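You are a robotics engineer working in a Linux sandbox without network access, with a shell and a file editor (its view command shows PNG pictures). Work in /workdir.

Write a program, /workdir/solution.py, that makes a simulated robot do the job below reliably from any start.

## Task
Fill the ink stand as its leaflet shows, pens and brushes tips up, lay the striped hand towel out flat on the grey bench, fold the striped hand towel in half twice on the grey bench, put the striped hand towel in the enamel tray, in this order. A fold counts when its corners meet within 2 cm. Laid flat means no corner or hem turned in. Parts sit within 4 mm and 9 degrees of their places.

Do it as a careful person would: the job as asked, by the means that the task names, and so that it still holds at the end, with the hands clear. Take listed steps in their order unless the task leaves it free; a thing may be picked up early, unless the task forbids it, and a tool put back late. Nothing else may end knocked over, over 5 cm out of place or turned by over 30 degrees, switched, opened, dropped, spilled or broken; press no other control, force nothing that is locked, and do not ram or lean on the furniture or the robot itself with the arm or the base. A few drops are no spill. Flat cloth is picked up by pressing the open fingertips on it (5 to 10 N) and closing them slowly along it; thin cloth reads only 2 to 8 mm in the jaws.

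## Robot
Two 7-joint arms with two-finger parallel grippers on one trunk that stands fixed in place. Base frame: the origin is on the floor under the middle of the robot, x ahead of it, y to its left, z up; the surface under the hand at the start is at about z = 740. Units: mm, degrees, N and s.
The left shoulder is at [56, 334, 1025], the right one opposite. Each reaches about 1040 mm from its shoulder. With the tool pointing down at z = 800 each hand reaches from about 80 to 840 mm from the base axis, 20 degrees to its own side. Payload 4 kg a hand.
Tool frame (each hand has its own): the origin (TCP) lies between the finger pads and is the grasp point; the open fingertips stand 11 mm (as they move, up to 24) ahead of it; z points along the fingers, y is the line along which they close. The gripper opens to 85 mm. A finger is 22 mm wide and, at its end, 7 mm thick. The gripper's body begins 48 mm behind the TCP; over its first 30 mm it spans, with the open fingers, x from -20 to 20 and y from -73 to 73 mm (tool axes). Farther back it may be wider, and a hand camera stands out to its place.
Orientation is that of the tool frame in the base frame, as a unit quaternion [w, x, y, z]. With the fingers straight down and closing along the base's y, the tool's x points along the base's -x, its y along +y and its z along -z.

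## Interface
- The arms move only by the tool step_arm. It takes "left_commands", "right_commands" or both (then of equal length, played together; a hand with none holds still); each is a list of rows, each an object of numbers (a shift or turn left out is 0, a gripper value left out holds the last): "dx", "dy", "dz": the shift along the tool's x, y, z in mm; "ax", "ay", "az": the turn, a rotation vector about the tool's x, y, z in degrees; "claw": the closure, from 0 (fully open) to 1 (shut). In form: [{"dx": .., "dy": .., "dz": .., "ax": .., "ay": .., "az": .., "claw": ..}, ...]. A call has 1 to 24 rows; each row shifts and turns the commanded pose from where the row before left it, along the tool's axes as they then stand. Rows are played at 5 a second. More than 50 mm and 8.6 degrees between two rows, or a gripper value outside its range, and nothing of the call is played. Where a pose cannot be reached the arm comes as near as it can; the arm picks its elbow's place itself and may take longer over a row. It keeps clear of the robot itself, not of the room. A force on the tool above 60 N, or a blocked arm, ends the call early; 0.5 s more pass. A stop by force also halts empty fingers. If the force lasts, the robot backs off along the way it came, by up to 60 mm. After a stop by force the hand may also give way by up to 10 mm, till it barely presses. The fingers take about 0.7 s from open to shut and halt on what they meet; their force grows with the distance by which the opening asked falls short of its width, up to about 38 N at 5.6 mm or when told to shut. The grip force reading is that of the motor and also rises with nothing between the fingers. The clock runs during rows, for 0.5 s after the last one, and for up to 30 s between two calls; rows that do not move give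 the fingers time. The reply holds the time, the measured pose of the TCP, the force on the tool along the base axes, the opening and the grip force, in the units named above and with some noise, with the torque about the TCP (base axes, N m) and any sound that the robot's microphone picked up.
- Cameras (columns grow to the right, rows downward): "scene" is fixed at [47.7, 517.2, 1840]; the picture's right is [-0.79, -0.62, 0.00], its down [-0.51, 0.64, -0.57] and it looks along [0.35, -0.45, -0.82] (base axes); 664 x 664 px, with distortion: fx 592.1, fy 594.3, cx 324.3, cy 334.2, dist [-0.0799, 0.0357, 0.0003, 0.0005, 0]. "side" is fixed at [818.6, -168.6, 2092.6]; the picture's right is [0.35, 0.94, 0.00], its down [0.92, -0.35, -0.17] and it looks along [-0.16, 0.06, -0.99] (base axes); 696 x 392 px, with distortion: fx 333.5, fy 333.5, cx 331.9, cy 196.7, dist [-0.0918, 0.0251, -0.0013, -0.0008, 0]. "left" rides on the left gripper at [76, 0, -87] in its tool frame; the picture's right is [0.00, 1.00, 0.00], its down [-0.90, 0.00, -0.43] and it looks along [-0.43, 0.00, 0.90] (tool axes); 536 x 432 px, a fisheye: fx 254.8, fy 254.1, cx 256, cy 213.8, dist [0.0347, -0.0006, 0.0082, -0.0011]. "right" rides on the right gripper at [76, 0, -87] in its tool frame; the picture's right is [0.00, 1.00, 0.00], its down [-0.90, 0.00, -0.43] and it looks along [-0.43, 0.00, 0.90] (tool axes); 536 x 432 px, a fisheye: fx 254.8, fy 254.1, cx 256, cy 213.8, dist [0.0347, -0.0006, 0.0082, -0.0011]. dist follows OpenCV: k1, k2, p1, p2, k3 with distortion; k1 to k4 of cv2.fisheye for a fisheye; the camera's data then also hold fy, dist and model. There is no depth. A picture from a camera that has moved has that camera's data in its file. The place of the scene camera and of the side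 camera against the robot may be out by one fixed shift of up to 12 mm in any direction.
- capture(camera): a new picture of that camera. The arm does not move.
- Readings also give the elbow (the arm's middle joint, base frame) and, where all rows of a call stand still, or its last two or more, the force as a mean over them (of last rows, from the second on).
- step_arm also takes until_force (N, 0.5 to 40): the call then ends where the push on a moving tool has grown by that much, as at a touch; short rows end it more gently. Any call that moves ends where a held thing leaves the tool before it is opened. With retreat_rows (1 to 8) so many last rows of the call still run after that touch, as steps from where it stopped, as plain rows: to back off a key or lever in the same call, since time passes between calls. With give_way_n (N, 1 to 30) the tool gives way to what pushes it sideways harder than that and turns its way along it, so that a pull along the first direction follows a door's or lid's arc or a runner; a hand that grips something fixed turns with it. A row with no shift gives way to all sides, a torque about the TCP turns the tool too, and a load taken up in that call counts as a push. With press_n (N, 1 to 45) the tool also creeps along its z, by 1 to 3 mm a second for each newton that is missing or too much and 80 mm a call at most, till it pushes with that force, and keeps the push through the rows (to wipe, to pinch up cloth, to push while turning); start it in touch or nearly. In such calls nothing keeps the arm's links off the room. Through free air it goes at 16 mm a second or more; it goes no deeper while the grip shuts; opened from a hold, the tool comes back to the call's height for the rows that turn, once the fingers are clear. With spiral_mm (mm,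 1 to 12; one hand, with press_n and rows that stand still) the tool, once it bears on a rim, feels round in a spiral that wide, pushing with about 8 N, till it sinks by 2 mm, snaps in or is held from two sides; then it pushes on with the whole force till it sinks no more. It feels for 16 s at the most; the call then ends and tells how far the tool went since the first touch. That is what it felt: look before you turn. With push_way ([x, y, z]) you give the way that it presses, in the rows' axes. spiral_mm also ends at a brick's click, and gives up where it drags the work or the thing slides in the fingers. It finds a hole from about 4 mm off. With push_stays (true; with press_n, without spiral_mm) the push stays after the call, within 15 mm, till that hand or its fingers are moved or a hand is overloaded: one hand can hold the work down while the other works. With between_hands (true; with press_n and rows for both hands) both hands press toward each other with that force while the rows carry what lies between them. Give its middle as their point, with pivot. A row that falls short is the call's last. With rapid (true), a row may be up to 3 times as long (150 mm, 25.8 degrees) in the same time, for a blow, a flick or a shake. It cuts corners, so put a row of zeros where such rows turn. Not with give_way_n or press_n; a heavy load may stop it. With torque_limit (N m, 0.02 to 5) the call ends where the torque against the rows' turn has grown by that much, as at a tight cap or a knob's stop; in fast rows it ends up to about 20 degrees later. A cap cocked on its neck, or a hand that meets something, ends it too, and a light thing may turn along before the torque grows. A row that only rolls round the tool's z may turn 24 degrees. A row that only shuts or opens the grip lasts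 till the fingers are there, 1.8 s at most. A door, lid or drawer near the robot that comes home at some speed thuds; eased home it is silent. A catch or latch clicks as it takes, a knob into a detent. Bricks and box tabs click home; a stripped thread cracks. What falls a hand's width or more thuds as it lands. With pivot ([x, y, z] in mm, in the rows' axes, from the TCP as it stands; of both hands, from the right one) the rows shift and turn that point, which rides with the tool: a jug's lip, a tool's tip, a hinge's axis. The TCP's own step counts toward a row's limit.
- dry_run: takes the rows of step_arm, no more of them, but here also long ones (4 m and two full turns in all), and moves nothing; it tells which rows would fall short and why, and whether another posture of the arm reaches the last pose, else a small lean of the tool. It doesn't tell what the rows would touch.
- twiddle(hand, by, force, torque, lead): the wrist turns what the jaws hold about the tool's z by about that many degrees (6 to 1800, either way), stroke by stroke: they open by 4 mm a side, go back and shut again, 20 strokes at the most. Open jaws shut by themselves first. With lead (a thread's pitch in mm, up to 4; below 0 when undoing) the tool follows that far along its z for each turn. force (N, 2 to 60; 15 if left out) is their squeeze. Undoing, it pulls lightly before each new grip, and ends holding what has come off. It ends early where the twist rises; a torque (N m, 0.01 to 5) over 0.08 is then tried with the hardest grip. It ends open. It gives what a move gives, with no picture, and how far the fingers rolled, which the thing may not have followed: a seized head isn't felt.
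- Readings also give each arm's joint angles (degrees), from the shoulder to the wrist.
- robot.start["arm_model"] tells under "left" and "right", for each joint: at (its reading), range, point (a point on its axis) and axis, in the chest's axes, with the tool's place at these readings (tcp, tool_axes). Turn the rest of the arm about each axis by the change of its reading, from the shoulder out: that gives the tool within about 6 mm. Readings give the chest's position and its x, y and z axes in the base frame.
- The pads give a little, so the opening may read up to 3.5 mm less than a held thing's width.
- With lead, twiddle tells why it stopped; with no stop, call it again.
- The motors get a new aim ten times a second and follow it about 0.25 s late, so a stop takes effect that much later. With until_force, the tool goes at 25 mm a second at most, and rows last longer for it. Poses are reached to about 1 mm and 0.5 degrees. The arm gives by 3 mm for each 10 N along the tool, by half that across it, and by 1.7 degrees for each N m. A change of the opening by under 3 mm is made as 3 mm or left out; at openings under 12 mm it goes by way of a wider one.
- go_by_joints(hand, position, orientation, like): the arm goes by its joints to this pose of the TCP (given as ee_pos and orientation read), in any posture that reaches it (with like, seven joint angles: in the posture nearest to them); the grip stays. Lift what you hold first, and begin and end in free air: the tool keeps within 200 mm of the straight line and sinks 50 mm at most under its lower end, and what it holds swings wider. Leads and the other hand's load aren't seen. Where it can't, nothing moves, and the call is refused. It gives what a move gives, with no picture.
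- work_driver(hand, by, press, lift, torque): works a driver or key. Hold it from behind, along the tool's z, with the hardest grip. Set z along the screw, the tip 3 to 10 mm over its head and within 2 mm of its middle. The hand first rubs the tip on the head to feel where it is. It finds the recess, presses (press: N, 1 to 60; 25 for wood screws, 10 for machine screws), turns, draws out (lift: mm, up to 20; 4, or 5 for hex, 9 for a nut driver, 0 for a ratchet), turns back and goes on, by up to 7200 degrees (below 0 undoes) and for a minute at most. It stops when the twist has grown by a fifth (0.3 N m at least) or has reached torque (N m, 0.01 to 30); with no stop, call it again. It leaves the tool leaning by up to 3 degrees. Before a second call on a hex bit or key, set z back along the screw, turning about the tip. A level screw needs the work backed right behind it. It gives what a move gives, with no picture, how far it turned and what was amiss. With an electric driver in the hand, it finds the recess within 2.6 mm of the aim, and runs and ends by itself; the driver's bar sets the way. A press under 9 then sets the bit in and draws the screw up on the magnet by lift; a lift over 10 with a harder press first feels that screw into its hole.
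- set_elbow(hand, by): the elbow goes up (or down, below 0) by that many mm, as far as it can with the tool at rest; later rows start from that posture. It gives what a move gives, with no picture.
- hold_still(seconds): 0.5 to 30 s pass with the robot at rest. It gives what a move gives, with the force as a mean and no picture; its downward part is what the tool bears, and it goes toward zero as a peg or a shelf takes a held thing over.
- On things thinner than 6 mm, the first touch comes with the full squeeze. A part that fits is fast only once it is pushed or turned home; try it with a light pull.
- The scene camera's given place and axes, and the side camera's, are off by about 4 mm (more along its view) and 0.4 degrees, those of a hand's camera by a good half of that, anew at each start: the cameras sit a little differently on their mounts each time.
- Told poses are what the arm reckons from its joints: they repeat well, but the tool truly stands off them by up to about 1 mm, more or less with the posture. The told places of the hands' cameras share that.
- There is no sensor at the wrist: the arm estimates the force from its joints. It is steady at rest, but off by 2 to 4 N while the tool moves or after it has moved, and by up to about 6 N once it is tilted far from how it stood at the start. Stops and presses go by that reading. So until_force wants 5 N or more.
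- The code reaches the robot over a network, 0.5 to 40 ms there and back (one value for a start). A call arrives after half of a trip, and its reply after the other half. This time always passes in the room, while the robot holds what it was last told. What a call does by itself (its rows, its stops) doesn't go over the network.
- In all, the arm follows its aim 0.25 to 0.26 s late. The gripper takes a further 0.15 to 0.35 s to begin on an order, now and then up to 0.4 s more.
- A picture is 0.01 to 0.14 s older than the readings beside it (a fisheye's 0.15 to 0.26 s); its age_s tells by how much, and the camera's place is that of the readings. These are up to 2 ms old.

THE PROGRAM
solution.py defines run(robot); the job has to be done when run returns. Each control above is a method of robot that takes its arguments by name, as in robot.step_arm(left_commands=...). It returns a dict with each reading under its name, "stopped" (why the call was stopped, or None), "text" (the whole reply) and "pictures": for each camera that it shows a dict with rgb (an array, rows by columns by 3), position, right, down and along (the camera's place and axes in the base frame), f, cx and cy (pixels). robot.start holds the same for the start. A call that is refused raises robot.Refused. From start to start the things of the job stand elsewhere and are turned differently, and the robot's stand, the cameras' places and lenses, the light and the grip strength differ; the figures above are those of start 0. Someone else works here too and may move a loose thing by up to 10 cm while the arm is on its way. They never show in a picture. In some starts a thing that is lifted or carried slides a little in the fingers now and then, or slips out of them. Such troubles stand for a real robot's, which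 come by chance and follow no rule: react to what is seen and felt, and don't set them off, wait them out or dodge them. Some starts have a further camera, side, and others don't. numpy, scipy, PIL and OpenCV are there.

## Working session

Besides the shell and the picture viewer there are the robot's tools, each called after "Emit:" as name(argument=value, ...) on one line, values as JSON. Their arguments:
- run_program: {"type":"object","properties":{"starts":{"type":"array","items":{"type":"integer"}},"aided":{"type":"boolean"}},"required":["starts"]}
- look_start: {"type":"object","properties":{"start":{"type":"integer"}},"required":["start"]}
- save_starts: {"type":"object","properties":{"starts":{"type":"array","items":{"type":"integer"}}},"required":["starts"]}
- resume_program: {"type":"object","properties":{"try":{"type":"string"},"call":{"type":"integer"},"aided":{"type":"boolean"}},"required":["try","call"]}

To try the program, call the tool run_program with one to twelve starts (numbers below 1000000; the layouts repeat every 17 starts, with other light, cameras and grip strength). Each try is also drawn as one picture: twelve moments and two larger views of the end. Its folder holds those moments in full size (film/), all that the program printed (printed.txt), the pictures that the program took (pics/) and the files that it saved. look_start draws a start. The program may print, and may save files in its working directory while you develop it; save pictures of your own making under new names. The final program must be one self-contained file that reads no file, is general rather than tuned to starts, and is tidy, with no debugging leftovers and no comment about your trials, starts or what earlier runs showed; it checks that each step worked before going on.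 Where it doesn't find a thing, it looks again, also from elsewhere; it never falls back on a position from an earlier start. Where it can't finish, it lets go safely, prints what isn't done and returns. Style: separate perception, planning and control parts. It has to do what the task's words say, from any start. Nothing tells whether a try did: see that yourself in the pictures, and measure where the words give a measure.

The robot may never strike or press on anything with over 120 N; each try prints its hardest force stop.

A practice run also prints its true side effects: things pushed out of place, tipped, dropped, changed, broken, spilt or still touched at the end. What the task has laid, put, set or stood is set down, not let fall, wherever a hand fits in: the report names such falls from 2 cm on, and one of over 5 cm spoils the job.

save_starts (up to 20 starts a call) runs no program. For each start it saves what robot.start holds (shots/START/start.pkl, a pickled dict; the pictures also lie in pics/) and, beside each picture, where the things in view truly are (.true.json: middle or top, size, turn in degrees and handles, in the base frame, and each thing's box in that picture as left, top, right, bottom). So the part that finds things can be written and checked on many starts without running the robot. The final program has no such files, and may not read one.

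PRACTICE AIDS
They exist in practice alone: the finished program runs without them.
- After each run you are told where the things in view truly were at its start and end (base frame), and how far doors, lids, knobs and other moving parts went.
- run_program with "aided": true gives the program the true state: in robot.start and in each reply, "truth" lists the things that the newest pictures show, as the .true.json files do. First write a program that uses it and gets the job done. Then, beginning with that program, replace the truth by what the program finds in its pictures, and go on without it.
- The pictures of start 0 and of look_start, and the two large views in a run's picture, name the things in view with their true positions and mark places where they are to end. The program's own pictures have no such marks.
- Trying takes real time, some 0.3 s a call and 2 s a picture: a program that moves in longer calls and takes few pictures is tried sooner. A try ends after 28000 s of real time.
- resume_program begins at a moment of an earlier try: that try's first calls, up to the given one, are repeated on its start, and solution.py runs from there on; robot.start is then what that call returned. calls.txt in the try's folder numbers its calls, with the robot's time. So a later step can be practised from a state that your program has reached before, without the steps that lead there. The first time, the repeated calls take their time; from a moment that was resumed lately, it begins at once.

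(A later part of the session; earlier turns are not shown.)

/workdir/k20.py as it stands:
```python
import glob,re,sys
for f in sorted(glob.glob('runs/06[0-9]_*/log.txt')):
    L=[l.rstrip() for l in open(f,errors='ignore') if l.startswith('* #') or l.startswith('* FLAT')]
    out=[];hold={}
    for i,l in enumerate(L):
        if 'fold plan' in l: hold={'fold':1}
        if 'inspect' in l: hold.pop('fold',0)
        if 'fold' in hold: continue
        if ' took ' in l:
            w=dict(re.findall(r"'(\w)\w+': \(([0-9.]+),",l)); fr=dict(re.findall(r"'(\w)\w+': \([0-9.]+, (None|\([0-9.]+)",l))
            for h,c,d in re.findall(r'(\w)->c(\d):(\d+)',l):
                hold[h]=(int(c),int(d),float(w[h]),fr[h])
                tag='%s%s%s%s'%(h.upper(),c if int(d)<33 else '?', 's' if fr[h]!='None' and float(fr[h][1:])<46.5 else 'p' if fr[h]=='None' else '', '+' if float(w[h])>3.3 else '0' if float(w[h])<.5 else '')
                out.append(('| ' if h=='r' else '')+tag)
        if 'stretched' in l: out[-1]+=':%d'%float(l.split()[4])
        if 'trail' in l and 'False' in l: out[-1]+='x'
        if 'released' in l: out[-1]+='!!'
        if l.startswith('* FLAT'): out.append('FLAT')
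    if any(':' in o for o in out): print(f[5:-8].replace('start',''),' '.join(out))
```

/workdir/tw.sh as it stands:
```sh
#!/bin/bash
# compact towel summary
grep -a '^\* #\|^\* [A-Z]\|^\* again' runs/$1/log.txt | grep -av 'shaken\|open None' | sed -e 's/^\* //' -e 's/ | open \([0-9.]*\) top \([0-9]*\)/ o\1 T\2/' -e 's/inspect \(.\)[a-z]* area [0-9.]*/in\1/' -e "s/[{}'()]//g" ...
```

Emit:
run_program(starts=[12,15,29,63,80,83,97,100,134,151,168,185], aided=true)

```text
start 12: the program ran to its end; ended at 470 s after 249 calls; force stops 0; side effects: studio towel is still touched; picture: runs/061_start12/film.png
truly, at the start (base frame, mm): ink stand middle [623.0, -165.0, 753.0], turned -69.0 degrees; black ink bottle middle [591.0, 140.0, 776.0], turned 116.0 degrees; red ink bottle middle [540.0, 236.0, 776.0], turned -74.0 degrees; blue ink bottle middle [592.0, -7.0, 767.0], turned -11.0 degrees; rinsing pot middle [654.0, 29.0, 766.0], turned 82.0 degrees; green dip pen middle [400.0, 164.0, 764.0], turned 0.0 degrees; orange dip pen middle [314.0, 164.0, 764.0], turned 0.0 degrees; purple ink brush middle [443.0, 164.0, 764.0], turned 0.0 degrees; yellow ink brush middle [357.0, 164.0, 764.0], turned 0.0 degrees; striped hand towel middle [462.0, -104.0, 760.0], its own corners [[391.0, -171.0, 741.0], [400.0, -34.0, 741.0], [478.0, -16.0, 762.0], [503.0, -235.0, 742.0]], 33% lying open; grey bench top [636.0, -166.0, 740.0], turned -90.0 degrees; towel tray top [419.0, -461.0, 744.0], turned -103.0 degrees; pen board middle [446.0, 164.0, 749.0], turned -90.0 degrees; enamel tray middle [419.0, -461.0, 752.0], turned -103.0 degrees; ink stand leaflet middle [844.0, -142.0, 873.0], turned -94.0 degrees
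truly, at the end (base frame, mm): ink stand middle [623.0, -165.0, 753.0], turned -69.0 degrees; black ink bottle middle [591.0, 140.0, 776.0], turned 116.0 degrees; red ink bottle middle [540.0, 236.0, 776.0], turned -74.0 degrees; blue ink bottle middle [592.0, -7.0, 767.0], turned -11.0 degrees; rinsing pot middle [654.0, 29.0, 766.0], turned 82.0 degrees; green dip pen middle [400.0, 164.0, 764.0], turned 0.0 degrees; orange dip pen middle [314.0, 164.0, 764.0], turned 0.0 degrees; purple ink brush middle [443.0, 164.0, 764.0], turned 0.0 degrees; yellow ink brush middle [357.0, 164.0, 764.0], turned 0.0 degrees; striped hand towel middle [293.0, -128.0, 740.0], its own corners [[228.0, -226.0, 697.0], [239.0, -241.0, 698.0], [236.0, -29.0, 698.0], [218.0, -33.0, 736.0]], 43% lying open; grey bench top [636.0, -166.0, 740.0], turned -90.0 degrees; towel tray top [419.0, -461.0, 744.0], turned -103.0 degrees; enamel tray middle [419.0, -461.0, 752.0], turned -103.0 degrees; pen board middle [446.0, 164.0, 749.0], turned -90.0 degrees

start 15: the program ran to its end; ended at 477 s after 222 calls; force stops 0; side effects: studio towel is still touched; picture: runs/061_start15/film.png
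truly, at the start (base frame, mm): ink stand middle [677.0, -92.0, 753.0], turned -103.0 degrees; black ink bottle middle [648.0, 216.0, 776.0], turned -166.0 degrees; red ink bottle middle [654.0, 301.0, 776.0], turned 132.0 degrees; blue ink bottle middle [670.0, 128.0, 767.0], turned 129.0 degrees; rinsing pot middle [595.0, 82.0, 766.0], turned 118.0 degrees; green dip pen middle [452.0, 270.0, 764.0], turned -1.0 degrees; orange dip pen middle [366.0, 270.0, 764.0], turned -1.0 degrees; purple ink brush middle [495.0, 269.0, 764.0], turned -1.0 degrees; yellow ink brush middle [409.0, 270.0, 764.0], turned -1.0 degrees; striped hand towel middle [549.0, -81.0, 761.0], its own corners [[499.0, -171.0, 743.0], [492.0, -28.0, 741.0], [521.0, -72.0, 787.0], [620.0, -167.0, 778.0]], 26% lying open; grey bench top [686.0, -66.0, 740.0], turned -90.0 degrees; towel tray top [484.0, -349.0, 744.0], turned -89.0 degrees; pen board middle [498.0, 269.0, 749.0], turned -91.0 degrees; enamel tray middle [484.0, -349.0, 752.0], turned -89.0 degrees
truly, at the end (base frame, mm): ink stand middle [677.0, -92.0, 753.0], turned -103.0 degrees; black ink bottle middle [648.0, 216.0, 776.0], turned -166.0 degrees; red ink bottle middle [654.0, 301.0, 776.0], turned 132.0 degrees; blue ink bottle middle [670.0, 128.0, 767.0], turned 129.0 degrees; rinsing pot middle [614.0, 79.0, 766.0], turned 117.0 degrees; green dip pen middle [452.0, 270.0, 764.0], turned -1.0 degrees; orange dip pen middle [366.0, 270.0, 764.0], turned -1.0 degrees; purple ink brush middle [495.0, 269.0, 764.0], turned -1.0 degrees; yellow ink brush middle [409.0, 270.0, 764.0], turned -1.0 degrees; striped hand towel middle [457.0, -124.0, 757.0], its own corners [[370.0, -151.0, 743.0], [487.0, 34.0, 742.0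], [402.0, -121.0, 741.0], [463.0, -301.0, 817.0]], 48% lying open; grey bench top [686.0, -66.0, 740.0], turned -90.0 degrees; towel tray top [484.0, -349.0, 744.0], turned -89.0 degrees; enamel tray middle [484.0, -349.0, 752.0], turned -89.0 degrees; pen board middle [498.0, 269.0, 749.0], turned -91.0 degrees; ink stand leaflet middle [911.0, -45.0, 873.0], turned -101.0 degrees

start 29: the program ran to its end; ended at 474 s after 246 calls; force stops 0; side effects: studio towel on the floor; picture: runs/061_start29/film.png
truly, at the start (base frame, mm): ink stand middle [623.0, -165.0, 753.0], turned -69.0 degrees; black ink bottle middle [591.0, 140.0, 776.0], turned 116.0 degrees; red ink bottle middle [540.0, 236.0, 776.0], turned -74.0 degrees; blue ink bottle middle [592.0, -7.0, 767.0], turned -11.0 degrees; rinsing pot middle [654.0, 29.0, 766.0], turned 82.0 degrees; green dip pen middle [400.0, 164.0, 764.0], turned 0.0 degrees; orange dip pen middle [314.0, 164.0, 764.0], turned 0.0 degrees; purple ink brush middle [443.0, 164.0, 764.0], turned 0.0 degrees; yellow ink brush middle [357.0, 164.0, 764.0], turned 0.0 degrees; striped hand towel middle [462.0, -104.0, 760.0], its own corners [[391.0, -171.0, 741.0], [400.0, -34.0, 741.0], [478.0, -16.0, 762.0], [504.0, -235.0, 742.0]], 33% lying open; grey bench top [636.0, -166.0, 740.0], turned -90.0 degrees; towel tray top [420.0, -460.0, 744.0], turned -103.0 degrees; pen board middle [446.0, 164.0, 749.0], turned -90.0 degrees
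truly, at the end (base frame, mm): ink stand middle [623.0, -165.0, 753.0], turned -69.0 degrees; black ink bottle middle [591.0, 140.0, 776.0], turned 116.0 degrees; red ink bottle middle [540.0, 236.0, 776.0], turned -74.0 degrees; blue ink bottle middle [592.0, -7.0, 767.0], turned -11.0 degrees; rinsing pot middle [654.0, 29.0, 766.0], turned 82.0 degrees; green dip pen middle [400.0, 164.0, 764.0], turned 0.0 degrees; orange dip pen middle [314.0, 164.0, 764.0], turned 0.0 degrees; purple ink brush middle [443.0, 164.0, 764.0], turned 0.0 degrees; yellow ink brush middle [357.0, 164.0, 764.0], turned 0.0 degrees; striped hand towel middle [235.0, -105.0, 29.0], its own corners [[138.0, -221.0, 40.0], [257.0, -212.0, 9.0], [229.0, -44.0, 2.0], [173.0, -96.0, 47.0]], 28% lying open; grey bench top [636.0, -166.0, 740.0], turned -90.0 degrees; towel tray top [420.0, -460.0, 744.0], turned -103.0 degrees; pen board middle [446.0, 164.0, 749.0], turned -90.0 degrees; enamel tray middle [420.0, -460.0, 752.0], turned -103.0 degrees

start 63: the program ran to its end; ended at 494 s after 252 calls; force stops 2, the hardest at 60 N; side effects: studio towel is still touched; picture: runs/061_start63/film.png
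truly, at the start (base frame, mm): ink stand middle [623.0, -165.0, 753.0], turned -69.0 degrees; black ink bottle middle [591.0, 140.0, 776.0], turned 116.0 degrees; red ink bottle middle [540.0, 236.0, 776.0], turned -74.0 degrees; blue ink bottle middle [592.0, -7.0, 767.0], turned -11.0 degrees; rinsing pot middle [654.0, 29.0, 766.0], turned 82.0 degrees; green dip pen middle [400.0, 164.0, 764.0], turned 0.0 degrees; orange dip pen middle [314.0, 164.0, 764.0], turned 0.0 degrees; purple ink brush middle [443.0, 164.0, 764.0], turned 0.0 degrees; yellow ink brush middle [357.0, 164.0, 764.0], turned 0.0 degrees; striped hand towel middle [462.0, -104.0, 760.0], its own corners [[391.0, -171.0, 741.0], [400.0, -34.0, 741.0], [478.0, -16.0, 762.0], [504.0, -235.0, 742.0]], 33% lying open; grey bench top [636.0, -166.0, 740.0], turned -90.0 degrees; towel tray top [420.0, -460.0, 744.0], turned -103.0 degrees; pen board middle [446.0, 164.0, 749.0], turned -90.0 degrees; enamel tray middle [420.0, -460.0, 752.0], turned -103.0 degrees; ink stand leaflet middle [844.0, -142.0, 873.0], turned -94.0 degrees
truly, at the end (base frame, mm): ink stand middle [623.0, -165.0, 753.0], turned -69.0 degrees; black ink bottle middle [591.0, 140.0, 776.0], turned 116.0 degrees; red ink bottle middle [540.0, 236.0, 776.0], turned -74.0 degrees; blue ink bottle middle [592.0, -7.0, 767.0], turned -11.0 degrees; rinsing pot middle [654.0, 29.0, 766.0], turned 82.0 degrees; green dip pen middle [400.0, 164.0, 764.0], turned 0.0 degrees; orange dip pen middle [314.0, 164.0, 764.0], turned 0.0 degrees; purple ink brush middle [443.0, 164.0, 764.0], turned 0.0 degrees; yellow ink brush middle [357.0, 164.0, 764.0], turned 0.0 degrees; striped hand towel middle [277.0, -182.0, 739.0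], its own corners [[220.0, -302.0, 743.0], [233.0, -286.0, 737.0], [257.0, -121.0, 675.0], [210.0, -119.0, 676.0]], 38% lying open; grey bench top [636.0, -166.0, 740.0], turned -90.0 degrees; towel tray top [420.0, -460.0, 744.0], turned -103.0 degrees; enamel tray middle [420.0, -460.0, 752.0], turned -103.0 degrees; pen board middle [446.0, 164.0, 749.0], turned -90.0 degrees

start 80: the program ran to its end; ended at 471 s after 251 calls; force stops 0; side effects: studio towel is still touched; picture: runs/061_start80/film.png
truly, at the start (base frame, mm): ink stand middle [623.0, -165.0, 753.0], turned -69.0 degrees; black ink bottle middle [591.0, 140.0, 776.0], turned 116.0 degrees; red ink bottle middle [540.0, 236.0, 776.0], turned -74.0 degrees; blue ink bottle middle [592.0, -7.0, 767.0], turned -11.0 degrees; rinsing pot middle [654.0, 29.0, 766.0], turned 82.0 degrees; green dip pen middle [400.0, 164.0, 764.0], turned 0.0 degrees; orange dip pen middle [314.0, 164.0, 764.0], turned 0.0 degrees; purple ink brush middle [443.0, 164.0, 764.0], turned 0.0 degrees; yellow ink brush middle [357.0, 164.0, 764.0], turned 0.0 degrees; striped hand towel middle [462.0, -104.0, 760.0], its own corners [[391.0, -171.0, 741.0], [400.0, -34.0, 741.0], [478.0, -16.0, 762.0], [503.0, -235.0, 742.0]], 33% lying open; grey bench top [636.0, -166.0, 740.0], turned -90.0 degrees; towel tray top [419.0, -461.0, 744.0], turned -103.0 degrees; pen board middle [446.0, 164.0, 749.0], turned -90.0 degrees; enamel tray middle [419.0, -461.0, 752.0], turned -103.0 degrees; ink stand leaflet middle [844.0, -142.0, 873.0], turned -94.0 degrees
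truly, at the end (base frame, mm): ink stand middle [623.0, -165.0, 753.0], turned -69.0 degrees; black ink bottle middle [591.0, 140.0, 776.0], turned 116.0 degrees; red ink bottle middle [540.0, 236.0, 776.0], turned -74.0 degrees; blue ink bottle middle [592.0, -7.0, 767.0], turned -11.0 degrees; rinsing pot middle [654.0, 29.0, 766.0], turned 82.0 degrees; green dip pen middle [400.0, 164.0, 764.0], turned 0.0 degrees; orange dip pen middle [314.0, 164.0, 764.0], turned 0.0 degrees; purple ink brush middle [443.0, 164.0, 764.0], turned 0.0 degrees; yellow ink brush middle [357.0, 164.0, 764.0], turned 0.0 degrees; striped hand towel middle [326.0, -120.0, 743.0], its own corners [[212.0, -214.0, 722.0], [217.0, -205.0, 725.0], [291.0, 34.0, 741.0], [263.0, -20.0, 741.0]], 50% lying open; grey bench top [636.0, -166.0, 740.0], turned -90.0 degrees; towel tray top [419.0, -461.0, 744.0], turned -103.0 degrees; pen board middle [446.0, 164.0, 749.0], turned -90.0 degrees; enamel tray middle [419.0, -461.0, 752.0], turned -103.0 degrees

start 83: the program ran to its end; ended at 471 s after 248 calls; force stops 0; side effects: studio towel is still touched; picture: runs/061_start83/film.png
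truly, at the start (base frame, mm): ink stand middle [677.0, -92.0, 753.0], turned -103.0 degrees; black ink bottle middle [648.0, 216.0, 776.0], turned -166.0 degrees; red ink bottle middle [654.0, 301.0, 776.0], turned 132.0 degrees; blue ink bottle middle [670.0, 128.0, 767.0], turned 129.0 degrees; rinsing pot middle [595.0, 82.0, 766.0], turned 118.0 degrees; green dip pen middle [452.0, 270.0, 764.0], turned -1.0 degrees; orange dip pen middle [366.0, 270.0, 764.0], turned -1.0 degrees; purple ink brush middle [495.0, 269.0, 764.0], turned -1.0 degrees; yellow ink brush middle [409.0, 270.0, 764.0], turned -1.0 degrees; striped hand towel middle [549.0, -81.0, 761.0], its own corners [[499.0, -171.0, 743.0], [492.0, -28.0, 741.0], [521.0, -72.0, 787.0], [620.0, -167.0, 778.0]], 26% lying open; grey bench top [686.0, -66.0, 740.0], turned -90.0 degrees; towel tray top [484.0, -349.0, 744.0], turned -89.0 degrees; pen board middle [498.0, 269.0, 749.0], turned -91.0 degrees; enamel tray middle [484.0, -349.0, 752.0], turned -89.0 degrees
truly, at the end (base frame, mm): ink stand middle [720.0, -135.0, 753.0], turned -105.0 degrees; black ink bottle middle [648.0, 216.0, 776.0], turned -166.0 degrees; red ink bottle middle [654.0, 301.0, 776.0], turned 132.0 degrees; blue ink bottle middle [670.0, 128.0, 767.0], turned 129.0 degrees; rinsing pot middle [615.0, 82.0, 766.0], turned 115.0 degrees; green dip pen middle [452.0, 270.0, 764.0], turned -1.0 degrees; orange dip pen middle [366.0, 270.0, 764.0], turned -1.0 degrees; purple ink brush middle [495.0, 269.0, 764.0], turned -1.0 degrees; yellow ink brush middle [409.0, 270.0, 764.0], turned -1.0 degrees; striped hand towel middle [324.0, -46.0, 731.0], its own corners [[289.0, 33.0, 658.0], [305.0, 44.0, 662.0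], [275.0, -185.0, 702.0], [272.0, -155.0, 701.0]], 38% lying open; grey bench top [686.0, -66.0, 740.0], turned -90.0 degrees; towel tray top [484.0, -349.0, 744.0], turned -89.0 degrees; enamel tray middle [484.0, -349.0, 752.0], turned -89.0 degrees; pen board middle [498.0, 269.0, 749.0], turned -91.0 degrees

start 97: the program ran to its end; ended at 471 s after 251 calls; force stops 1, the hardest at 73 N; side effects: studio towel on the floor; picture: runs/061_start97/film.png
truly, at the start (base frame, mm): ink stand middle [623.0, -165.0, 753.0], turned -69.0 degrees; black ink bottle middle [591.0, 140.0, 776.0], turned 116.0 degrees; red ink bottle middle [540.0, 236.0, 776.0], turned -74.0 degrees; blue ink bottle middle [592.0, -7.0, 767.0], turned -11.0 degrees; rinsing pot middle [654.0, 29.0, 766.0], turned 82.0 degrees; green dip pen middle [400.0, 164.0, 764.0], turned 0.0 degrees; orange dip pen middle [314.0, 164.0, 764.0], turned 0.0 degrees; purple ink brush middle [443.0, 164.0, 764.0], turned 0.0 degrees; yellow ink brush middle [357.0, 164.0, 764.0], turned 0.0 degrees; striped hand towel middle [462.0, -104.0, 760.0], its own corners [[391.0, -171.0, 741.0], [400.0, -34.0, 741.0], [478.0, -16.0, 762.0], [504.0, -235.0, 742.0]], 33% lying open; grey bench top [636.0, -166.0, 740.0], turned -90.0 degrees; towel tray top [420.0, -460.0, 744.0], turned -103.0 degrees; pen board middle [446.0, 164.0, 749.0], turned -90.0 degrees; enamel tray middle [420.0, -460.0, 752.0], turned -103.0 degrees; ink stand leaflet middle [844.0, -142.0, 873.0], turned -94.0 degrees
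truly, at the end (base frame, mm): ink stand middle [623.0, -165.0, 753.0], turned -69.0 degrees; black ink bottle middle [591.0, 140.0, 776.0], turned 116.0 degrees; red ink bottle middle [540.0, 236.0, 776.0], turned -74.0 degrees; blue ink bottle middle [592.0, -7.0, 767.0], turned -11.0 degrees; rinsing pot middle [654.0, 29.0, 766.0], turned 82.0 degrees; green dip pen middle [400.0, 164.0, 764.0], turned 0.0 degrees; orange dip pen middle [314.0, 164.0, 764.0], turned 0.0 degrees; purple ink brush middle [443.0, 164.0, 764.0], turned 0.0 degrees; yellow ink brush middle [357.0, 164.0, 764.0], turned 0.0 degrees; striped hand towel middle [255.0, -130.0, 13.0], its own corners [[269.0, -232.0, 1.0], [303.0, -249.0, 1.0], [317.0, -9.0, 7.0], [327.0, -9.0, 5.0]], 33% lying open; grey bench top [636.0, -166.0, 740.0], turned -90.0 degrees; towel tray top [420.0, -461.0, 744.0], turned -103.0 degrees; enamel tray middle [420.0, -461.0, 752.0], turned -103.0 degrees; pen board middle [446.0, 164.0, 749.0], turned -90.0 degrees

start 100: the program ran to its end; ended at 472 s after 222 calls; force stops 0; side effects: studio towel is still touched; picture: runs/061_start100/film.png
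truly, at the start (base frame, mm): ink stand middle [677.0, -92.0, 753.0], turned -103.0 degrees; black ink bottle middle [648.0, 216.0, 776.0], turned -166.0 degrees; red ink bottle middle [654.0, 301.0, 776.0], turned 132.0 degrees; blue ink bottle middle [670.0, 128.0, 767.0], turned 129.0 degrees; rinsing pot middle [595.0, 82.0, 766.0], turned 118.0 degrees; green dip pen middle [452.0, 270.0, 764.0], turned -1.0 degrees; orange dip pen middle [366.0, 270.0, 764.0], turned -1.0 degrees; purple ink brush middle [495.0, 269.0, 764.0], turned -1.0 degrees; yellow ink brush middle [409.0, 270.0, 764.0], turned -1.0 degrees; striped hand towel middle [549.0, -81.0, 761.0], its own corners [[499.0, -171.0, 743.0], [492.0, -28.0, 741.0], [521.0, -72.0, 787.0], [620.0, -167.0, 778.0]], 26% lying open; grey bench top [686.0, -66.0, 740.0], turned -90.0 degrees; towel tray top [484.0, -349.0, 744.0], turned -89.0 degrees; pen board middle [498.0, 269.0, 749.0], turned -91.0 degrees; enamel tray middle [484.0, -349.0, 752.0], turned -89.0 degrees
truly, at the end (base frame, mm): ink stand middle [677.0, -92.0, 753.0], turned -103.0 degrees; black ink bottle middle [648.0, 216.0, 776.0], turned -166.0 degrees; red ink bottle middle [654.0, 301.0, 776.0], turned 132.0 degrees; blue ink bottle middle [670.0, 128.0, 767.0], turned 129.0 degrees; rinsing pot middle [612.0, 83.0, 766.0], turned 116.0 degrees; green dip pen middle [452.0, 270.0, 764.0], turned -1.0 degrees; orange dip pen middle [366.0, 270.0, 764.0], turned -1.0 degrees; purple ink brush middle [495.0, 269.0, 764.0], turned -1.0 degrees; yellow ink brush middle [409.0, 270.0, 764.0], turned -1.0 degrees; striped hand towel middle [358.0, -56.0, 743.0], its own corners [[293.0, -186.0, 742.0], [289.0, -176.0, 746.0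], [264.0, 28.0, 712.0], [267.0, 26.0, 706.0]], 47% lying open; grey bench top [686.0, -66.0, 740.0], turned -90.0 degrees; towel tray top [484.0, -349.0, 744.0], turned -89.0 degrees; enamel tray middle [484.0, -349.0, 752.0], turned -89.0 degrees; pen board middle [498.0, 269.0, 749.0], turned -91.0 degrees

start 134: the program ran to its end; ended at 471 s after 238 calls; force stops 1, the hardest at 60 N; side effects: none; picture: runs/061_start134/film.png
truly, at the start (base frame, mm): ink stand middle [677.0, -92.0, 753.0], turned -103.0 degrees; black ink bottle middle [648.0, 216.0, 776.0], turned -166.0 degrees; red ink bottle middle [654.0, 301.0, 776.0], turned 132.0 degrees; blue ink bottle middle [670.0, 127.0, 767.0], turned 129.0 degrees; rinsing pot middle [595.0, 82.0, 766.0], turned 118.0 degrees; green dip pen middle [452.0, 269.0, 764.0], turned -1.0 degrees; orange dip pen middle [366.0, 270.0, 764.0], turned -1.0 degrees; purple ink brush middle [495.0, 269.0, 764.0], turned -1.0 degrees; yellow ink brush middle [409.0, 270.0, 764.0], turned -1.0 degrees; striped hand towel middle [549.0, -81.0, 761.0], its own corners [[499.0, -172.0, 743.0], [492.0, -29.0, 741.0], [521.0, -72.0, 787.0], [620.0, -167.0, 778.0]], 26% lying open; grey bench top [686.0, -66.0, 740.0], turned -90.0 degrees; towel tray top [484.0, -349.0, 744.0], turned -89.0 degrees; pen board middle [498.0, 269.0, 749.0], turned -91.0 degrees; enamel tray middle [484.0, -349.0, 752.0], turned -89.0 degrees
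truly, at the end (base frame, mm): ink stand middle [677.0, -92.0, 753.0], turned -103.0 degrees; black ink bottle middle [648.0, 216.0, 776.0], turned -166.0 degrees; red ink bottle middle [654.0, 301.0, 776.0], turned 132.0 degrees; blue ink bottle middle [670.0, 127.0, 767.0], turned 129.0 degrees; rinsing pot middle [611.0, 81.0, 766.0], turned 118.0 degrees; green dip pen middle [452.0, 269.0, 764.0], turned -1.0 degrees; orange dip pen middle [366.0, 270.0, 764.0], turned -1.0 degrees; purple ink brush middle [495.0, 269.0, 764.0], turned -1.0 degrees; yellow ink brush middle [409.0, 270.0, 764.0], turned -1.0 degrees; striped hand towel middle [371.0, -3.0, 746.0], its own corners [[269.0, 81.0, 740.0], [283.0, 95.0, 738.0], [275.0, -60.0, 734.0], [301.0, -120.0, 741.0]], 44% lying open; grey bench top [686.0, -66.0, 740.0], turned -90.0 degrees; towel tray top [484.0, -349.0, 744.0], turned -89.0 degrees; enamel tray middle [484.0, -349.0, 752.0], turned -89.0 degrees; pen board middle [498.0, 269.0, 749.0], turned -91.0 degrees

start 151: the program ran to its end; ended at 471 s after 256 calls; force stops 0; side effects: studio towel on the floor; picture: runs/061_start151/film.png
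truly, at the start (base frame, mm): ink stand middle [677.0, -92.0, 753.0], turned -103.0 degrees; black ink bottle middle [648.0, 216.0, 776.0], turned -166.0 degrees; red ink bottle middle [654.0, 301.0, 776.0], turned 132.0 degrees; blue ink bottle middle [670.0, 128.0, 767.0], turned 129.0 degrees; rinsing pot middle [595.0, 82.0, 766.0], turned 118.0 degrees; green dip pen middle [452.0, 270.0, 764.0], turned -1.0 degrees; orange dip pen middle [366.0, 270.0, 764.0], turned -1.0 degrees; purple ink brush middle [495.0, 269.0, 764.0], turned -1.0 degrees; yellow ink brush middle [409.0, 270.0, 764.0], turned -1.0 degrees; striped hand towel middle [549.0, -81.0, 761.0], its own corners [[499.0, -171.0, 743.0], [492.0, -28.0, 741.0], [521.0, -72.0, 787.0], [620.0, -167.0, 778.0]], 26% lying open; grey bench top [686.0, -66.0, 740.0], turned -90.0 degrees; towel tray top [484.0, -349.0, 744.0], turned -89.0 degrees; pen board middle [498.0, 269.0, 749.0], turned -91.0 degrees; enamel tray middle [484.0, -349.0, 752.0], turned -89.0 degrees
truly, at the end (base frame, mm): ink stand middle [717.0, -172.0, 753.0], turned -104.0 degrees; black ink bottle middle [648.0, 216.0, 776.0], turned -166.0 degrees; red ink bottle middle [654.0, 301.0, 776.0], turned 132.0 degrees; blue ink bottle middle [670.0, 128.0, 767.0], turned 129.0 degrees; rinsing pot middle [611.0, 82.0, 766.0], turned 116.0 degrees; green dip pen middle [452.0, 270.0, 764.0], turned -1.0 degrees; orange dip pen middle [366.0, 270.0, 764.0], turned -1.0 degrees; purple ink brush middle [495.0, 269.0, 764.0], turned -1.0 degrees; yellow ink brush middle [409.0, 270.0, 764.0], turned -1.0 degrees; striped hand towel middle [310.0, -7.0, 716.0], its own corners [[302.0, 96.0, 635.0], [309.0, 94.0, 636.0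], [303.0, -140.0, 671.0], [288.0, -126.0, 669.0]], 29% lying open; grey bench top [686.0, -66.0, 740.0], turned -90.0 degrees; towel tray top [484.0, -349.0, 744.0], turned -89.0 degrees; pen board middle [498.0, 269.0, 749.0], turned -91.0 degrees; enamel tray middle [484.0, -349.0, 752.0], turned -89.0 degrees

start 168: the program ran to its end; ended at 472 s after 230 calls; force stops 0; side effects: none; picture: runs/061_start168/film.png
truly, at the start (base frame, mm): ink stand middle [677.0, -92.0, 753.0], turned -103.0 degrees; black ink bottle middle [648.0, 216.0, 776.0], turned -166.0 degrees; red ink bottle middle [654.0, 301.0, 776.0], turned 132.0 degrees; blue ink bottle middle [670.0, 127.0, 767.0], turned 129.0 degrees; rinsing pot middle [595.0, 82.0, 766.0], turned 118.0 degrees; green dip pen middle [452.0, 269.0, 764.0], turned -1.0 degrees; orange dip pen middle [366.0, 270.0, 764.0], turned -1.0 degrees; purple ink brush middle [495.0, 269.0, 764.0], turned -1.0 degrees; yellow ink brush middle [409.0, 270.0, 764.0], turned -1.0 degrees; striped hand towel middle [549.0, -81.0, 761.0], its own corners [[499.0, -172.0, 743.0], [492.0, -29.0, 741.0], [521.0, -72.0, 787.0], [620.0, -167.0, 778.0]], 26% lying open; grey bench top [686.0, -66.0, 740.0], turned -90.0 degrees; towel tray top [484.0, -349.0, 744.0], turned -89.0 degrees; pen board middle [498.0, 269.0, 749.0], turned -91.0 degrees; enamel tray middle [484.0, -349.0, 752.0], turned -89.0 degrees
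truly, at the end (base frame, mm): ink stand middle [677.0, -92.0, 753.0], turned -103.0 degrees; black ink bottle middle [648.0, 216.0, 776.0], turned -166.0 degrees; red ink bottle middle [654.0, 301.0, 776.0], turned 132.0 degrees; blue ink bottle middle [670.0, 127.0, 767.0], turned 129.0 degrees; rinsing pot middle [614.0, 77.0, 766.0], turned 132.0 degrees; green dip pen middle [452.0, 269.0, 764.0], turned -1.0 degrees; orange dip pen middle [366.0, 270.0, 764.0], turned -1.0 degrees; purple ink brush middle [495.0, 269.0, 764.0], turned -1.0 degrees; yellow ink brush middle [409.0, 270.0, 764.0], turned -1.0 degrees; striped hand towel middle [450.0, -47.0, 741.0], its own corners [[311.0, 118.0, 745.0], [335.0, -232.0, 747.0], [588.0, -214.0, 741.0], [542.0, 116.0, 751.0]], 100% lying open; grey bench top [686.0, -66.0, 740.0], turned -90.0 degrees; towel tray top [484.0, -349.0, 744.0], turned -89.0 degrees; enamel tray middle [484.0, -349.0, 752.0], turned -89.0 degrees; pen board middle [498.0, 269.0, 749.0], turned -91.0 degrees

start 185: the program ran to its end; ended at 471 s after 231 calls; force stops 0; side effects: none; picture: runs/061_start185/film.png
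truly, at the start (base frame, mm): ink stand middle [677.0, -92.0, 753.0], turned -103.0 degrees; black ink bottle middle [648.0, 216.0, 776.0], turned -166.0 degrees; red ink bottle middle [654.0, 301.0, 776.0], turned 132.0 degrees; blue ink bottle middle [670.0, 128.0, 767.0], turned 129.0 degrees; rinsing pot middle [595.0, 82.0, 766.0], turned 118.0 degrees; green dip pen middle [452.0, 270.0, 764.0], turned -1.0 degrees; orange dip pen middle [366.0, 270.0, 764.0], turned -1.0 degrees; purple ink brush middle [495.0, 269.0, 764.0], turned -1.0 degrees; yellow ink brush middle [409.0, 270.0, 764.0], turned -1.0 degrees; striped hand towel middle [549.0, -81.0, 761.0], its own corners [[499.0, -171.0, 743.0], [492.0, -28.0, 741.0], [521.0, -72.0, 787.0], [620.0, -167.0, 778.0]], 26% lying open; grey bench top [686.0, -66.0, 740.0], turned -90.0 degrees; towel tray top [484.0, -349.0, 744.0], turned -89.0 degrees; pen board middle [498.0, 269.0, 749.0], turned -91.0 degrees; enamel tray middle [484.0, -349.0, 752.0], turned -89.0 degrees
truly, at the end (base frame, mm): ink stand middle [677.0, -92.0, 753.0], turned -103.0 degrees; black ink bottle middle [648.0, 216.0, 776.0], turned -166.0 degrees; red ink bottle middle [654.0, 301.0, 776.0], turned 132.0 degrees; blue ink bottle middle [670.0, 128.0, 767.0], turned 129.0 degrees; rinsing pot middle [595.0, 82.0, 766.0], turned 118.0 degrees; green dip pen middle [452.0, 270.0, 764.0], turned -1.0 degrees; orange dip pen middle [366.0, 270.0, 764.0], turned -1.0 degrees; purple ink brush middle [495.0, 269.0, 764.0], turned -1.0 degrees; yellow ink brush middle [409.0, 270.0, 764.0], turned -1.0 degrees; striped hand towel middle [456.0, -31.0, 743.0], its own corners [[566.0, -209.0, 741.0], [571.0, 141.0, 741.0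], [397.0, 150.0, 743.0], [403.0, -181.0, 748.0]], 78% lying open; grey bench top [686.0, -66.0, 740.0], turned -90.0 degrees; towel tray top [484.0, -349.0, 744.0], turned -89.0 degrees; enamel tray middle [484.0, -349.0, 752.0], turned -89.0 degrees; ink stand leaflet middle [911.0, -45.0, 873.0], turned -101.0 degrees; pen board middle [498.0, 269.0, 749.0], turned -91.0 degrees
```

```bash
cd /workdir; for s in 12 15 29 63 80 83 97 100 134 151 168 185; do echo "-- $s"; grep -ah '^\* T \|CRASH' runs/061_start$s/log.txt | cut -c5-120; done; python3 k20.py | grep ^061
```

```text
-- 12
0 A t258 out -0 len 258 257 up 46 39 w6.8 | hi 78 71 w6.4 | un 3 1 w84.0
1 B t277 out -3 len 254 255 up 66 51 w4.4 | hi 99 85 w4.0 | un 31 23 w84.4
2 C t307 out -2 len 217 226 up 32 32 w3.2 | hi 61 73 w3.2 | un -25 -21 w84.0
3 D t337 out -1 len 256 255 up 61 55 w9.6 | hi 92 56 w9.6 | un 10 0 w84.4
4 E t365 out -7 len 255 255 up 40 43 w2.4 | hi 31 35 w2.4 | un 45 18 w84.4
5 F t390 out 1 len 210 237 up 25 35 w3.6 | hi 23 63 w3.6 | un -12 13 w84.4
6 G t419 out 2 len 250 250 up 62 60 w4.4 | hi 91 88 w4.4 | un 45 50 w82.0
7 H t455 out -2 len 253 252 up 70 65 w4.8 | hi 86 116 w4.8 | un 18 15 w84.4
-- 15
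-- 29
0 G t220 out -0 len 258 258 up 81 63 w5.1 | hi 115 87 w5.1 | un 133 107 w84.8
1 H t250 out -10 len 124 151 up -6 17 w4.5 | hi -24 5 w4.5 | un -42 -17 w83.8
2 A t279 out -4 len 166 168 up 18 16 w4.8 | hi -4 -13 w4.8 | un 10 15 w83.8
3 B t307 out -20 len 156 153 up 64 43 w7.7 | hi 104 106 w7.7 | un 3 -23 w83.8
4 C t376 out -31 len 153 177 up 68 36 w1.9 | hi 67 31 w1.9 | un 13 9 w84.8
5 D t397 out -64 len 129 170 up 0 0 w0.0 | hi 0 0 w0.0 | un 0 0 w84.5
6 E t427 out -86 len 129 170 up 0 0 w0.0 | hi 0 0 w0.0 | un 0 0 w84.8
7 F t450 out -110 len 129 170 up 0 0 w0.0 | hi 0 0 w0.0 | un 0 0 w84.5
8 G t470 out -64 len 129 170 up 0 0 w0.0 | hi 0 0 w0.0 | un 0 0 w84.5
-- 63
0 B t267 out 2 len 254 258 up 71 70 w7.6 | hi 107 105 w7.6 | un 6 4 w84.8
1 C t286 out 1 len 247 253 up 89 70 w4.4 | hi 99 113 w4.4 | un 31 29 w84.0
2 D t309 out 3 len 217 226 up 45 29 w10.7 | hi 58 58 w10.7 | un 4 -12 w84.0
3 E t336 out -2 len 254 255 up 46 43 w2.3 | hi 83 76 w2.3 | un 45 22 w84.0
4 F t371 out -4 len 252 250 up 74 59 w4.0 | hi 104 113 w4.0 | un 30 55 w84.0
5 G t396 out -5 len 222 195 up 27 34 w3.6 | hi 43 69 w3.6 | un 44 43 w84.0
6 H t436 out -7 len 252 216 up 83 70 w5.2 | hi 147 118 w5.2 | un 6 1 w84.0
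7 A t462 out -11 len 251 219 up 63 55 w3.6 | hi 103 76 w3.6 | un 15 4 w84.4
-- 80
0 E t250 out 1 len 256 257 up 23 20 w5.5 | hi 64 57 w5.5 | un 7 4 w84.5
1 F t274 out 1 len 248 252 up 52 41 w3.5 | hi 95 89 w3.5 | un 4 -2 w84.5
2 G t294 out 1 len 243 254 up 39 39 w11.2 | hi 79 37 w11.2 | un 71 33 w84.8
3 H t327 out -6 len 171 220 up 87 54 w4.5 | hi 99 82 w4.5 | un 13 -3 w84.0
4 A t350 out -14 len 158 223 up 17 9 w3.5 | hi 22 49 w3.5 | un -8 -21 w84.0
5 B t382 out -8 len 167 244 up 30 36 w4.0 | hi 27 84 w4.0 | un 22 17 w84.5
6 C t417 out -11 len 245 255 up 89 78 w5.5 | hi 138 102 w5.5 | un 54 28 w84.8
7 D t444 out -9 len 191 226 up 54 39 w3.5 | hi 71 65 w3.5 | un 0 -6 w84.0
8 E t466 out -14 len 192 233 up 0 -1 w2.5 | hi -13 -2 w2.5 | un -9 -16 w84.8
-- 83
0 H t287 out 0 len 256 255 up 82 74 w4.3 | hi 120 112 w4.3 | un 16 16 w84.2
1 A t320 out 0 len 255 253 up 47 42 w12.1 | hi 82 43 w12.1 | un 32 28 w83.9
2 B t345 out -2 len 222 224 up 34 29 w4.7 | hi 54 50 w4.7 | un 27 36 w84.2
3 C t379 out -13 len 249 226 up 77 62 w4.7 | hi 122 102 w4.7 | un 53 26 w84.2
4 D t409 out -6 len 251 244 up 58 64 w3.9 | hi 81 105 w3.9 | un 16 25 w83.9
5 E t431 out -16 len 235 219 up 47 9 w1.6 | hi 72 -11 w1.6 | un 52 -16 w84.2
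6 F t462 out -10 len 249 243 up 67 64 w10.9 | hi 140 68 w10.9 | un 56 3 w84.6
-- 97
0 C t257 out 1 len 256 258 up 82 79 w4.4 | hi 123 121 w4.4 | un 14 20 w84.4
1 D t285 out 2 len 255 254 up 64 50 w7.2 | hi 102 84 w6.8 | un 52 43 w84.4
2 E t305 out 3 len 203 210 up 7 -1 w5.2 | hi -5 -9 w5.2 | un -10 -9 w84.4
3 F t337 out 2 len 251 255 up 60 54 w8.0 | hi 89 71 w8.0 | un 22 9 w84.8
4 G t364 out -3 len 254 256 up 84 84 w4.0 | hi 104 105 w4.0 | un 37 28 w84.0
5 H t404 out -2 len 217 228 up 0 -22 w2.8 | hi 0 -14 w2.8 | un -4 -10 w84.4
6 A t432 out -13 len 230 240 up 0 0 w0.0 | hi 0 0 w0.0 | un 0 0 w84.0
7 B t458 out -24 len 230 239 STOP | up 0 0 w0.0 | hi 0 0 w0.0 | un 0 0 w84.0
-- 100
0 F t377 out 1 len 256 255 up 72 62 w8.4 | hi 114 91 w8.4 | un 25 12 w84.5
1 G t417 out 1 len 254 256 up 69 62 w11.5 | hi 87 77 w11.5 | un 97 94 w84.0
2 H t444 out -0 len 156 161 up 9 8 w3.6 | hi -12 -10 w3.6 | un 0 7 w84.0
-- 134
0 A t294 out -0 len 254 256 up 35 36 w6.7 | hi 66 65 w6.7 | un 2 2 w83.8
1 B t313 out -0 len 251 253 up 53 37 w10.2 | hi 92 56 w10.2 | un 38 44 w84.5
2 C t342 out -2 len 212 208 up 31 8 w3.5 | hi 38 50 w3.5 | un 2 6 w84.5
3 D t372 out 1 len 254 242 up 70 44 w3.5 | hi 105 73 w3.5 | un 25 -6 w83.8
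4 E t400 out -0 len 254 256 up 27 26 w6.4 | hi 38 34 w6.4 | un 13 12 w84.5
5 F t429 out -4 len 240 243 up 45 37 w9.3 | hi 57 34 w9.3 | un 34 26 w84.5
6 G t465 out -5 len 252 244 up 86 54 w4.5 | hi 122 86 w4.5 | un 48 89 w84.5
-- 151
0 D t238 out -0 len 257 258 up 77 63 w4.4 | hi 118 105 w4.4 | un 26 20 w84.4
1 E t269 out 5 len 255 256 up 13 26 w3.2 | hi 8 34 w3.2 | un 20 20 w84.9
2 F t301 out 3 len 234 235 up 40 26 w4.4 | hi 76 68 w4.4 | un 30 27 w84.4
3 G t330 out 3 len 251 256 up 92 68 w3.7 | hi 126 99 w3.7 | un 138 115 w84.0
4 H t354 out 21 len 113 141 up 11 51 w3.9 | hi 7 69 w3.9 | un -11 11 w84.4
5 A t381 out -0 len 124 130 up 5 -3 w3.2 | hi -1 -11 w3.2 | un 7 -3 w84.0
6 B t409 out 7 len 117 133 up 50 63 w6.0 | hi 89 89 w6.0 | un -33 -14 w84.0
7 C t434 out 10 len 150 147 up 16 41 w6.4 | hi 12 38 w6.4 | un -5 13 w84.9
8 D t458 out -12 len 155 133 up 23 1 w3.7 | hi 25 -5 w3.7 | un 23 -14 w84.4
-- 168
-- 185
061_100 | R0s L?+:412 | R1 L3:424 L3 | R2:321!! FLAT
061_12 | R3 L1:407 L2:335!! FLAT
061_134 | R0s L3:170 L1:334!! FLAT
061_15 | R0s L?:359x | R0s+ L2:409 L?p:278!! L2 | R3:338!! L10 | R0 | R3
061_151 | R0s L1:321!! FLAT
061_168 | R0s L?+:378 L?p0 L?p0 L?p0 | R2p L3:325x L0 | R1:334!! L30 | R2
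061_185 | R0s L1p:330!! L2 | R3:328!! L1 | R?:271 | R3+ L2:331x
061_29 | R3 L2:330!! FLAT
061_63 | R3 L1:396 L2:327!! FLAT
061_80 | R3 L1:399 L2:326!! FLAT
061_83 | R0s L2p:395 L1:316!! FLAT
061_97 | R3 L1:410 L2:330!! FLAT
```

```bash
cd /workdir; for s in 15 168 185; do echo "-- $s"; W=135 ./tw.sh 061_start$s | awk '/released/{p=1} p' ; done
```

```text
-- 15
#111 t247 released x [-12 -37 213 148] o0.79 T23 z [-87 -12 1 23]
#118 t256 inr C0.98 h3 f78 c2:5 S0.91 h17 f78 c3:2 S0.70 h2 f78 c0:15 o0.79 T23 z [-87 -12 1 23]
#118 t256 open [357.3 -4.7] -10.9 ++ +- 2.0 diag -8
#124 t269 slid diag 49 x [30 45 268 275] o0.98 T28 z [1 28 1 24]
#131 t278 inr S0.97 h26 f78 c3:5 S0.96 h3 f78 c0:3 C0.91 h5 f78 c2:6 C0.57 h3 f72 X o0.98 T28 z [1 28 1 24]
#131 t278 open [449.8 -43.6] 2.7 ++ -- 0.9 diag 49
#139 t308 took left: 2.5, 78.0, -1.0, right: 2.5, 78.0, -1.0 l->c2:5 r->c3:10
#142 t314 stretched 338
#147 t324 trail l True [166]
#149 t325 trail r True [163]
#152 t331 released x [191 174 -27 -23] o0.86 T13 z [3 1 -31 -49]
#159 t340 inr S0.90 h3 f78 c0:3 S0.86 h0 f78 c3:20 C0.54 h10 f6 c2:23 o0.86 T13 z [3 1 -31 -49]
#159 t340 open [376.9 -47.4] -3.6 -1.1 diag 58
#165 t353 slid diag 49 x [278 231 12 28] o1.0 T14 z [4 1 11 14]
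#172 t363 inr S0.99 h2 f78 c0:4 S0.92 h10 f78 c3:3 C0.90 h5 f78 c2:8 o1.0 T14 z [4 1 11 14]
#172 t363 open [446.9 -37.6] 2.0 +- -+ -- -1.4 diag 49
#178 t375 slid diag 43 x [270 235 12 22] o0.98 T46 z [4 1 10 25]
#185 t383 inr S0.99 h5 f78 c0:4 S0.95 h8 f78 c3:2 C0.90 h3 f78 c2:8 o0.99 T12 z [4 1 10 12]
#185 t383 open [435.7 -48.2] 0.7 +- -+ -- 1.3 diag 34
#192 t408 took left: 0.0, 78.0, -1.0, right: 2.5, 78.0, -1.0 l->c1:14 r->c0:9
#203 t423 inr C0.92 h5 f78 c2:7 S0.91 h7 f78 c3:2 S0.88 h11 f40 c0:2 o0.97 T12 z [1 1 10 12]
#203 t423 open [442.5 -54.6] 3.1 -+ -- 1.3 diag 28
#209 t436 took right: 2.8, 78.0, 1.0 r->c3:16
#218 t461 inl o0.49 T91 z [4 1 1 77]
LIMIT
-- 168
#156 t338 released x [-10 -16 186 166] o0.78 T13 z [-60 -61 1 13]
#163 t347 inr C0.88 h0 f78 c1:14 S0.70 h0 f78 c0:8 o0.77 T13 z [-60 -61 1 13]
#163 t347 open [359.4 -39.8] -1.5 -2.2 diag 25
#169 t359 slid diag 31 x [6 30 281 240] o0.99 T13 z [5 7 1 13]
#176 t369 inr C1.00 h3 f78 c1:3 S0.78 h3 f78 c0:4 C0.51 h0 f78 c2:6 o0.99 T13 z [5 7 1 13]
#176 t369 open [440.7 -43.2] 3.7 +- -+ -- -1.4 diag 31
#182 t381 slid diag 18 x [8 29 281 242] o1.0 T13 z [4 8 1 13]
#189 t389 inr C0.99 h3 f78 c1:4 S0.81 h3 f78 c0:3 C0.52 h13 f78 c2:3 o1.0 T13 z [4 8 1 13]
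#189 t389 open [440.9 -44.5] 3.9 +- -+ -- 0.8 diag 18
#196 t416 took left: 0.0, 78.0, -1.0, right: 2.4, 78.0, -1.0 l->c3:16 r->c2:20
#207 t431 inr S0.79 h3 f78 c0:4 C0.72 h0 f78 c1:3 C0.65 h0 f78 c2:1 o0.99 T11 z [4 7 1 11]
#207 t431 open [448. -49.] 8.0 +- -+ -- 0.9 diag 22
#213 t443 slid diag 21 x [11 39 285 243] o0.99 T11 z [5 6 1 11]
#220 t453 inr C0.98 h0 f78 c1:3 S0.83 h5 f78 c0:3 C0.80 h0 f78 c2:0 o0.99 T11 z [5 6 1 11]
#220 t453 open [446.2 -46. ] 4.7 +- -+ -- 0.9 diag 21
#226 t465 slid diag 27 x [13 37 290 244] o1.0 T11 z [5 7 1 11]
LIMIT
-- 185
#53 t116 released x [-16 8 178 203] o0.83 T21 z [-33 4 1 1]
#60 t125 inr S0.98 h0 f78 c3:4 C0.84 h0 f78 c2:3 S0.71 h0 f78 c0:12 o0.83 T21 z [-33 4 1 1]
#60 t125 open [369.6 -15.8] 4.3 ++ +- 0.3 diag 97
#66 t138 slid diag 109 x [14 98 266 266] o0.95 T17 z [9 2 1 1]
#73 t148 inr S0.98 h0 f78 c3:2 C0.97 h0 f78 c2:2 S0.87 h0 f78 c0:3 o0.95 T17 z [9 2 1 1]
#80 t172 took left: 2.3, 78.0, -1.0, right: 2.3, 78.0, -1.0 l->c2:24 r->c3:21
#83 t178 stretched 328
#88 t188 trail l True [139]
#90 t189 trail r True [142]
#93 t195 released x [175 177 -18 -21] o0.77 T12 z [8 1 -62 -64]
#100 t204 inr S0.95 h5 f78 c0:2 S0.70 h0 f78 c3:14 C0.66 h0 f78 c2:10 o0.77 T12 z [8 1 -62 -64]
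#100 t204 open [359.3 -36.7] -1.7 -1.1 diag 8
#106 t218 slid diag 7 x [264 255 4 12] o1.0 T13 z [9 1 1 1]
#113 t228 inr S0.97 h0 f78 c3:4 S0.97 h5 f78 c0:4 C0.93 h0 f78 c2:3 o1.0 T13 z [9 1 1 1]
#113 t228 open [442.3 -34.2] 0.9 +- -+ -- -0.9 diag 7
#119 t240 slid diag -3 x [264 257 8 11] o0.99 T12 z [8 1 1 1]
#126 t248 inr S0.99 h8 f78 c0:3 S0.97 h0 f78 c3:4 C0.94 h0 f78 c2:3 o0.99 T12 z [8 1 1 1]
#126 t248 open [477. -31.9] 1.4 0.0 diag -3
#132 t261 slid diag -7 x [242 255 6 11] o0.96 T17 z [5 1 1 1]
#139 t270 inr S1.00 h2 f62 c0:3 S0.97 h0 f78 c3:4 C0.93 h0 f78 c2:3 o0.96 T17 z [5 1 1 1]
#139 t270 open [441.2 -34. ] 0.5 -+ -- 1.3 diag -7
#146 t292 took left: 2.3, 78.0, -1.0, right: 2.0, 78.0, -1.0 l->c1:31 r->c0:57
#149 t298 stretched 271
#161 t322 inr S0.95 h13 f78 c3:17 S0.89 h8 f78 c0:23 C0.88 h3 f78 X C0.88 h0 f78 c2:2 o0.87 T18 z [11 3 1 1]
#161 t322 open [458.1 -32.6] 6.3 -+ -- -0.6 diag 21
#167 t334 slid diag 48 x [59 42 233 198] o0.86 T15 z [11 3 1 1]
#174 t342 inr S0.92 h5 f78 X C0.91 h0 f78 c2:3 S0.88 h8 f78 c0:22 C0.87 h0 f78 X o0.86 T15 z [11 3 1 1]
#180 t360 took right: 3.5, 78.0, -1.0 r->c3:13
#189 t386 inl C0.94 h0 f78 c2:3 C0.85 h7 f78 X S0.75 h5 f78 c0:5 o0.44 T80 z [7 1 1 64]
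#195 t405 took left: 2.3, 78.0, -1.0 l->c2:21
#198 t411 stretched 331
#203 t421 trail l True [125]
#205 t422 trail r False [110]
#216 t441 inr S0.96 h0 f78 c0:4 C0.81 h0 f78 c1:3 S0.65 h0 f18 X C0.65 h11 f78 X o0.8 T24 z [2 1 3 8]
#216 t441 open [382.8 -42.6] -4.5 ++ +- 0.4 diag 31
#222 t453 slid diag 33 x [262 267 93 99] o0.78 T24 z [1 1 3 8]
#229 t462 inr S0.88 h3 f78 c0:4 C0.77 h0 f78 c1:2 S0.63 h0 f78 X C0.62 h11 f6 X o0.78 T24 z [1 1 3 8]
LIMIT
```

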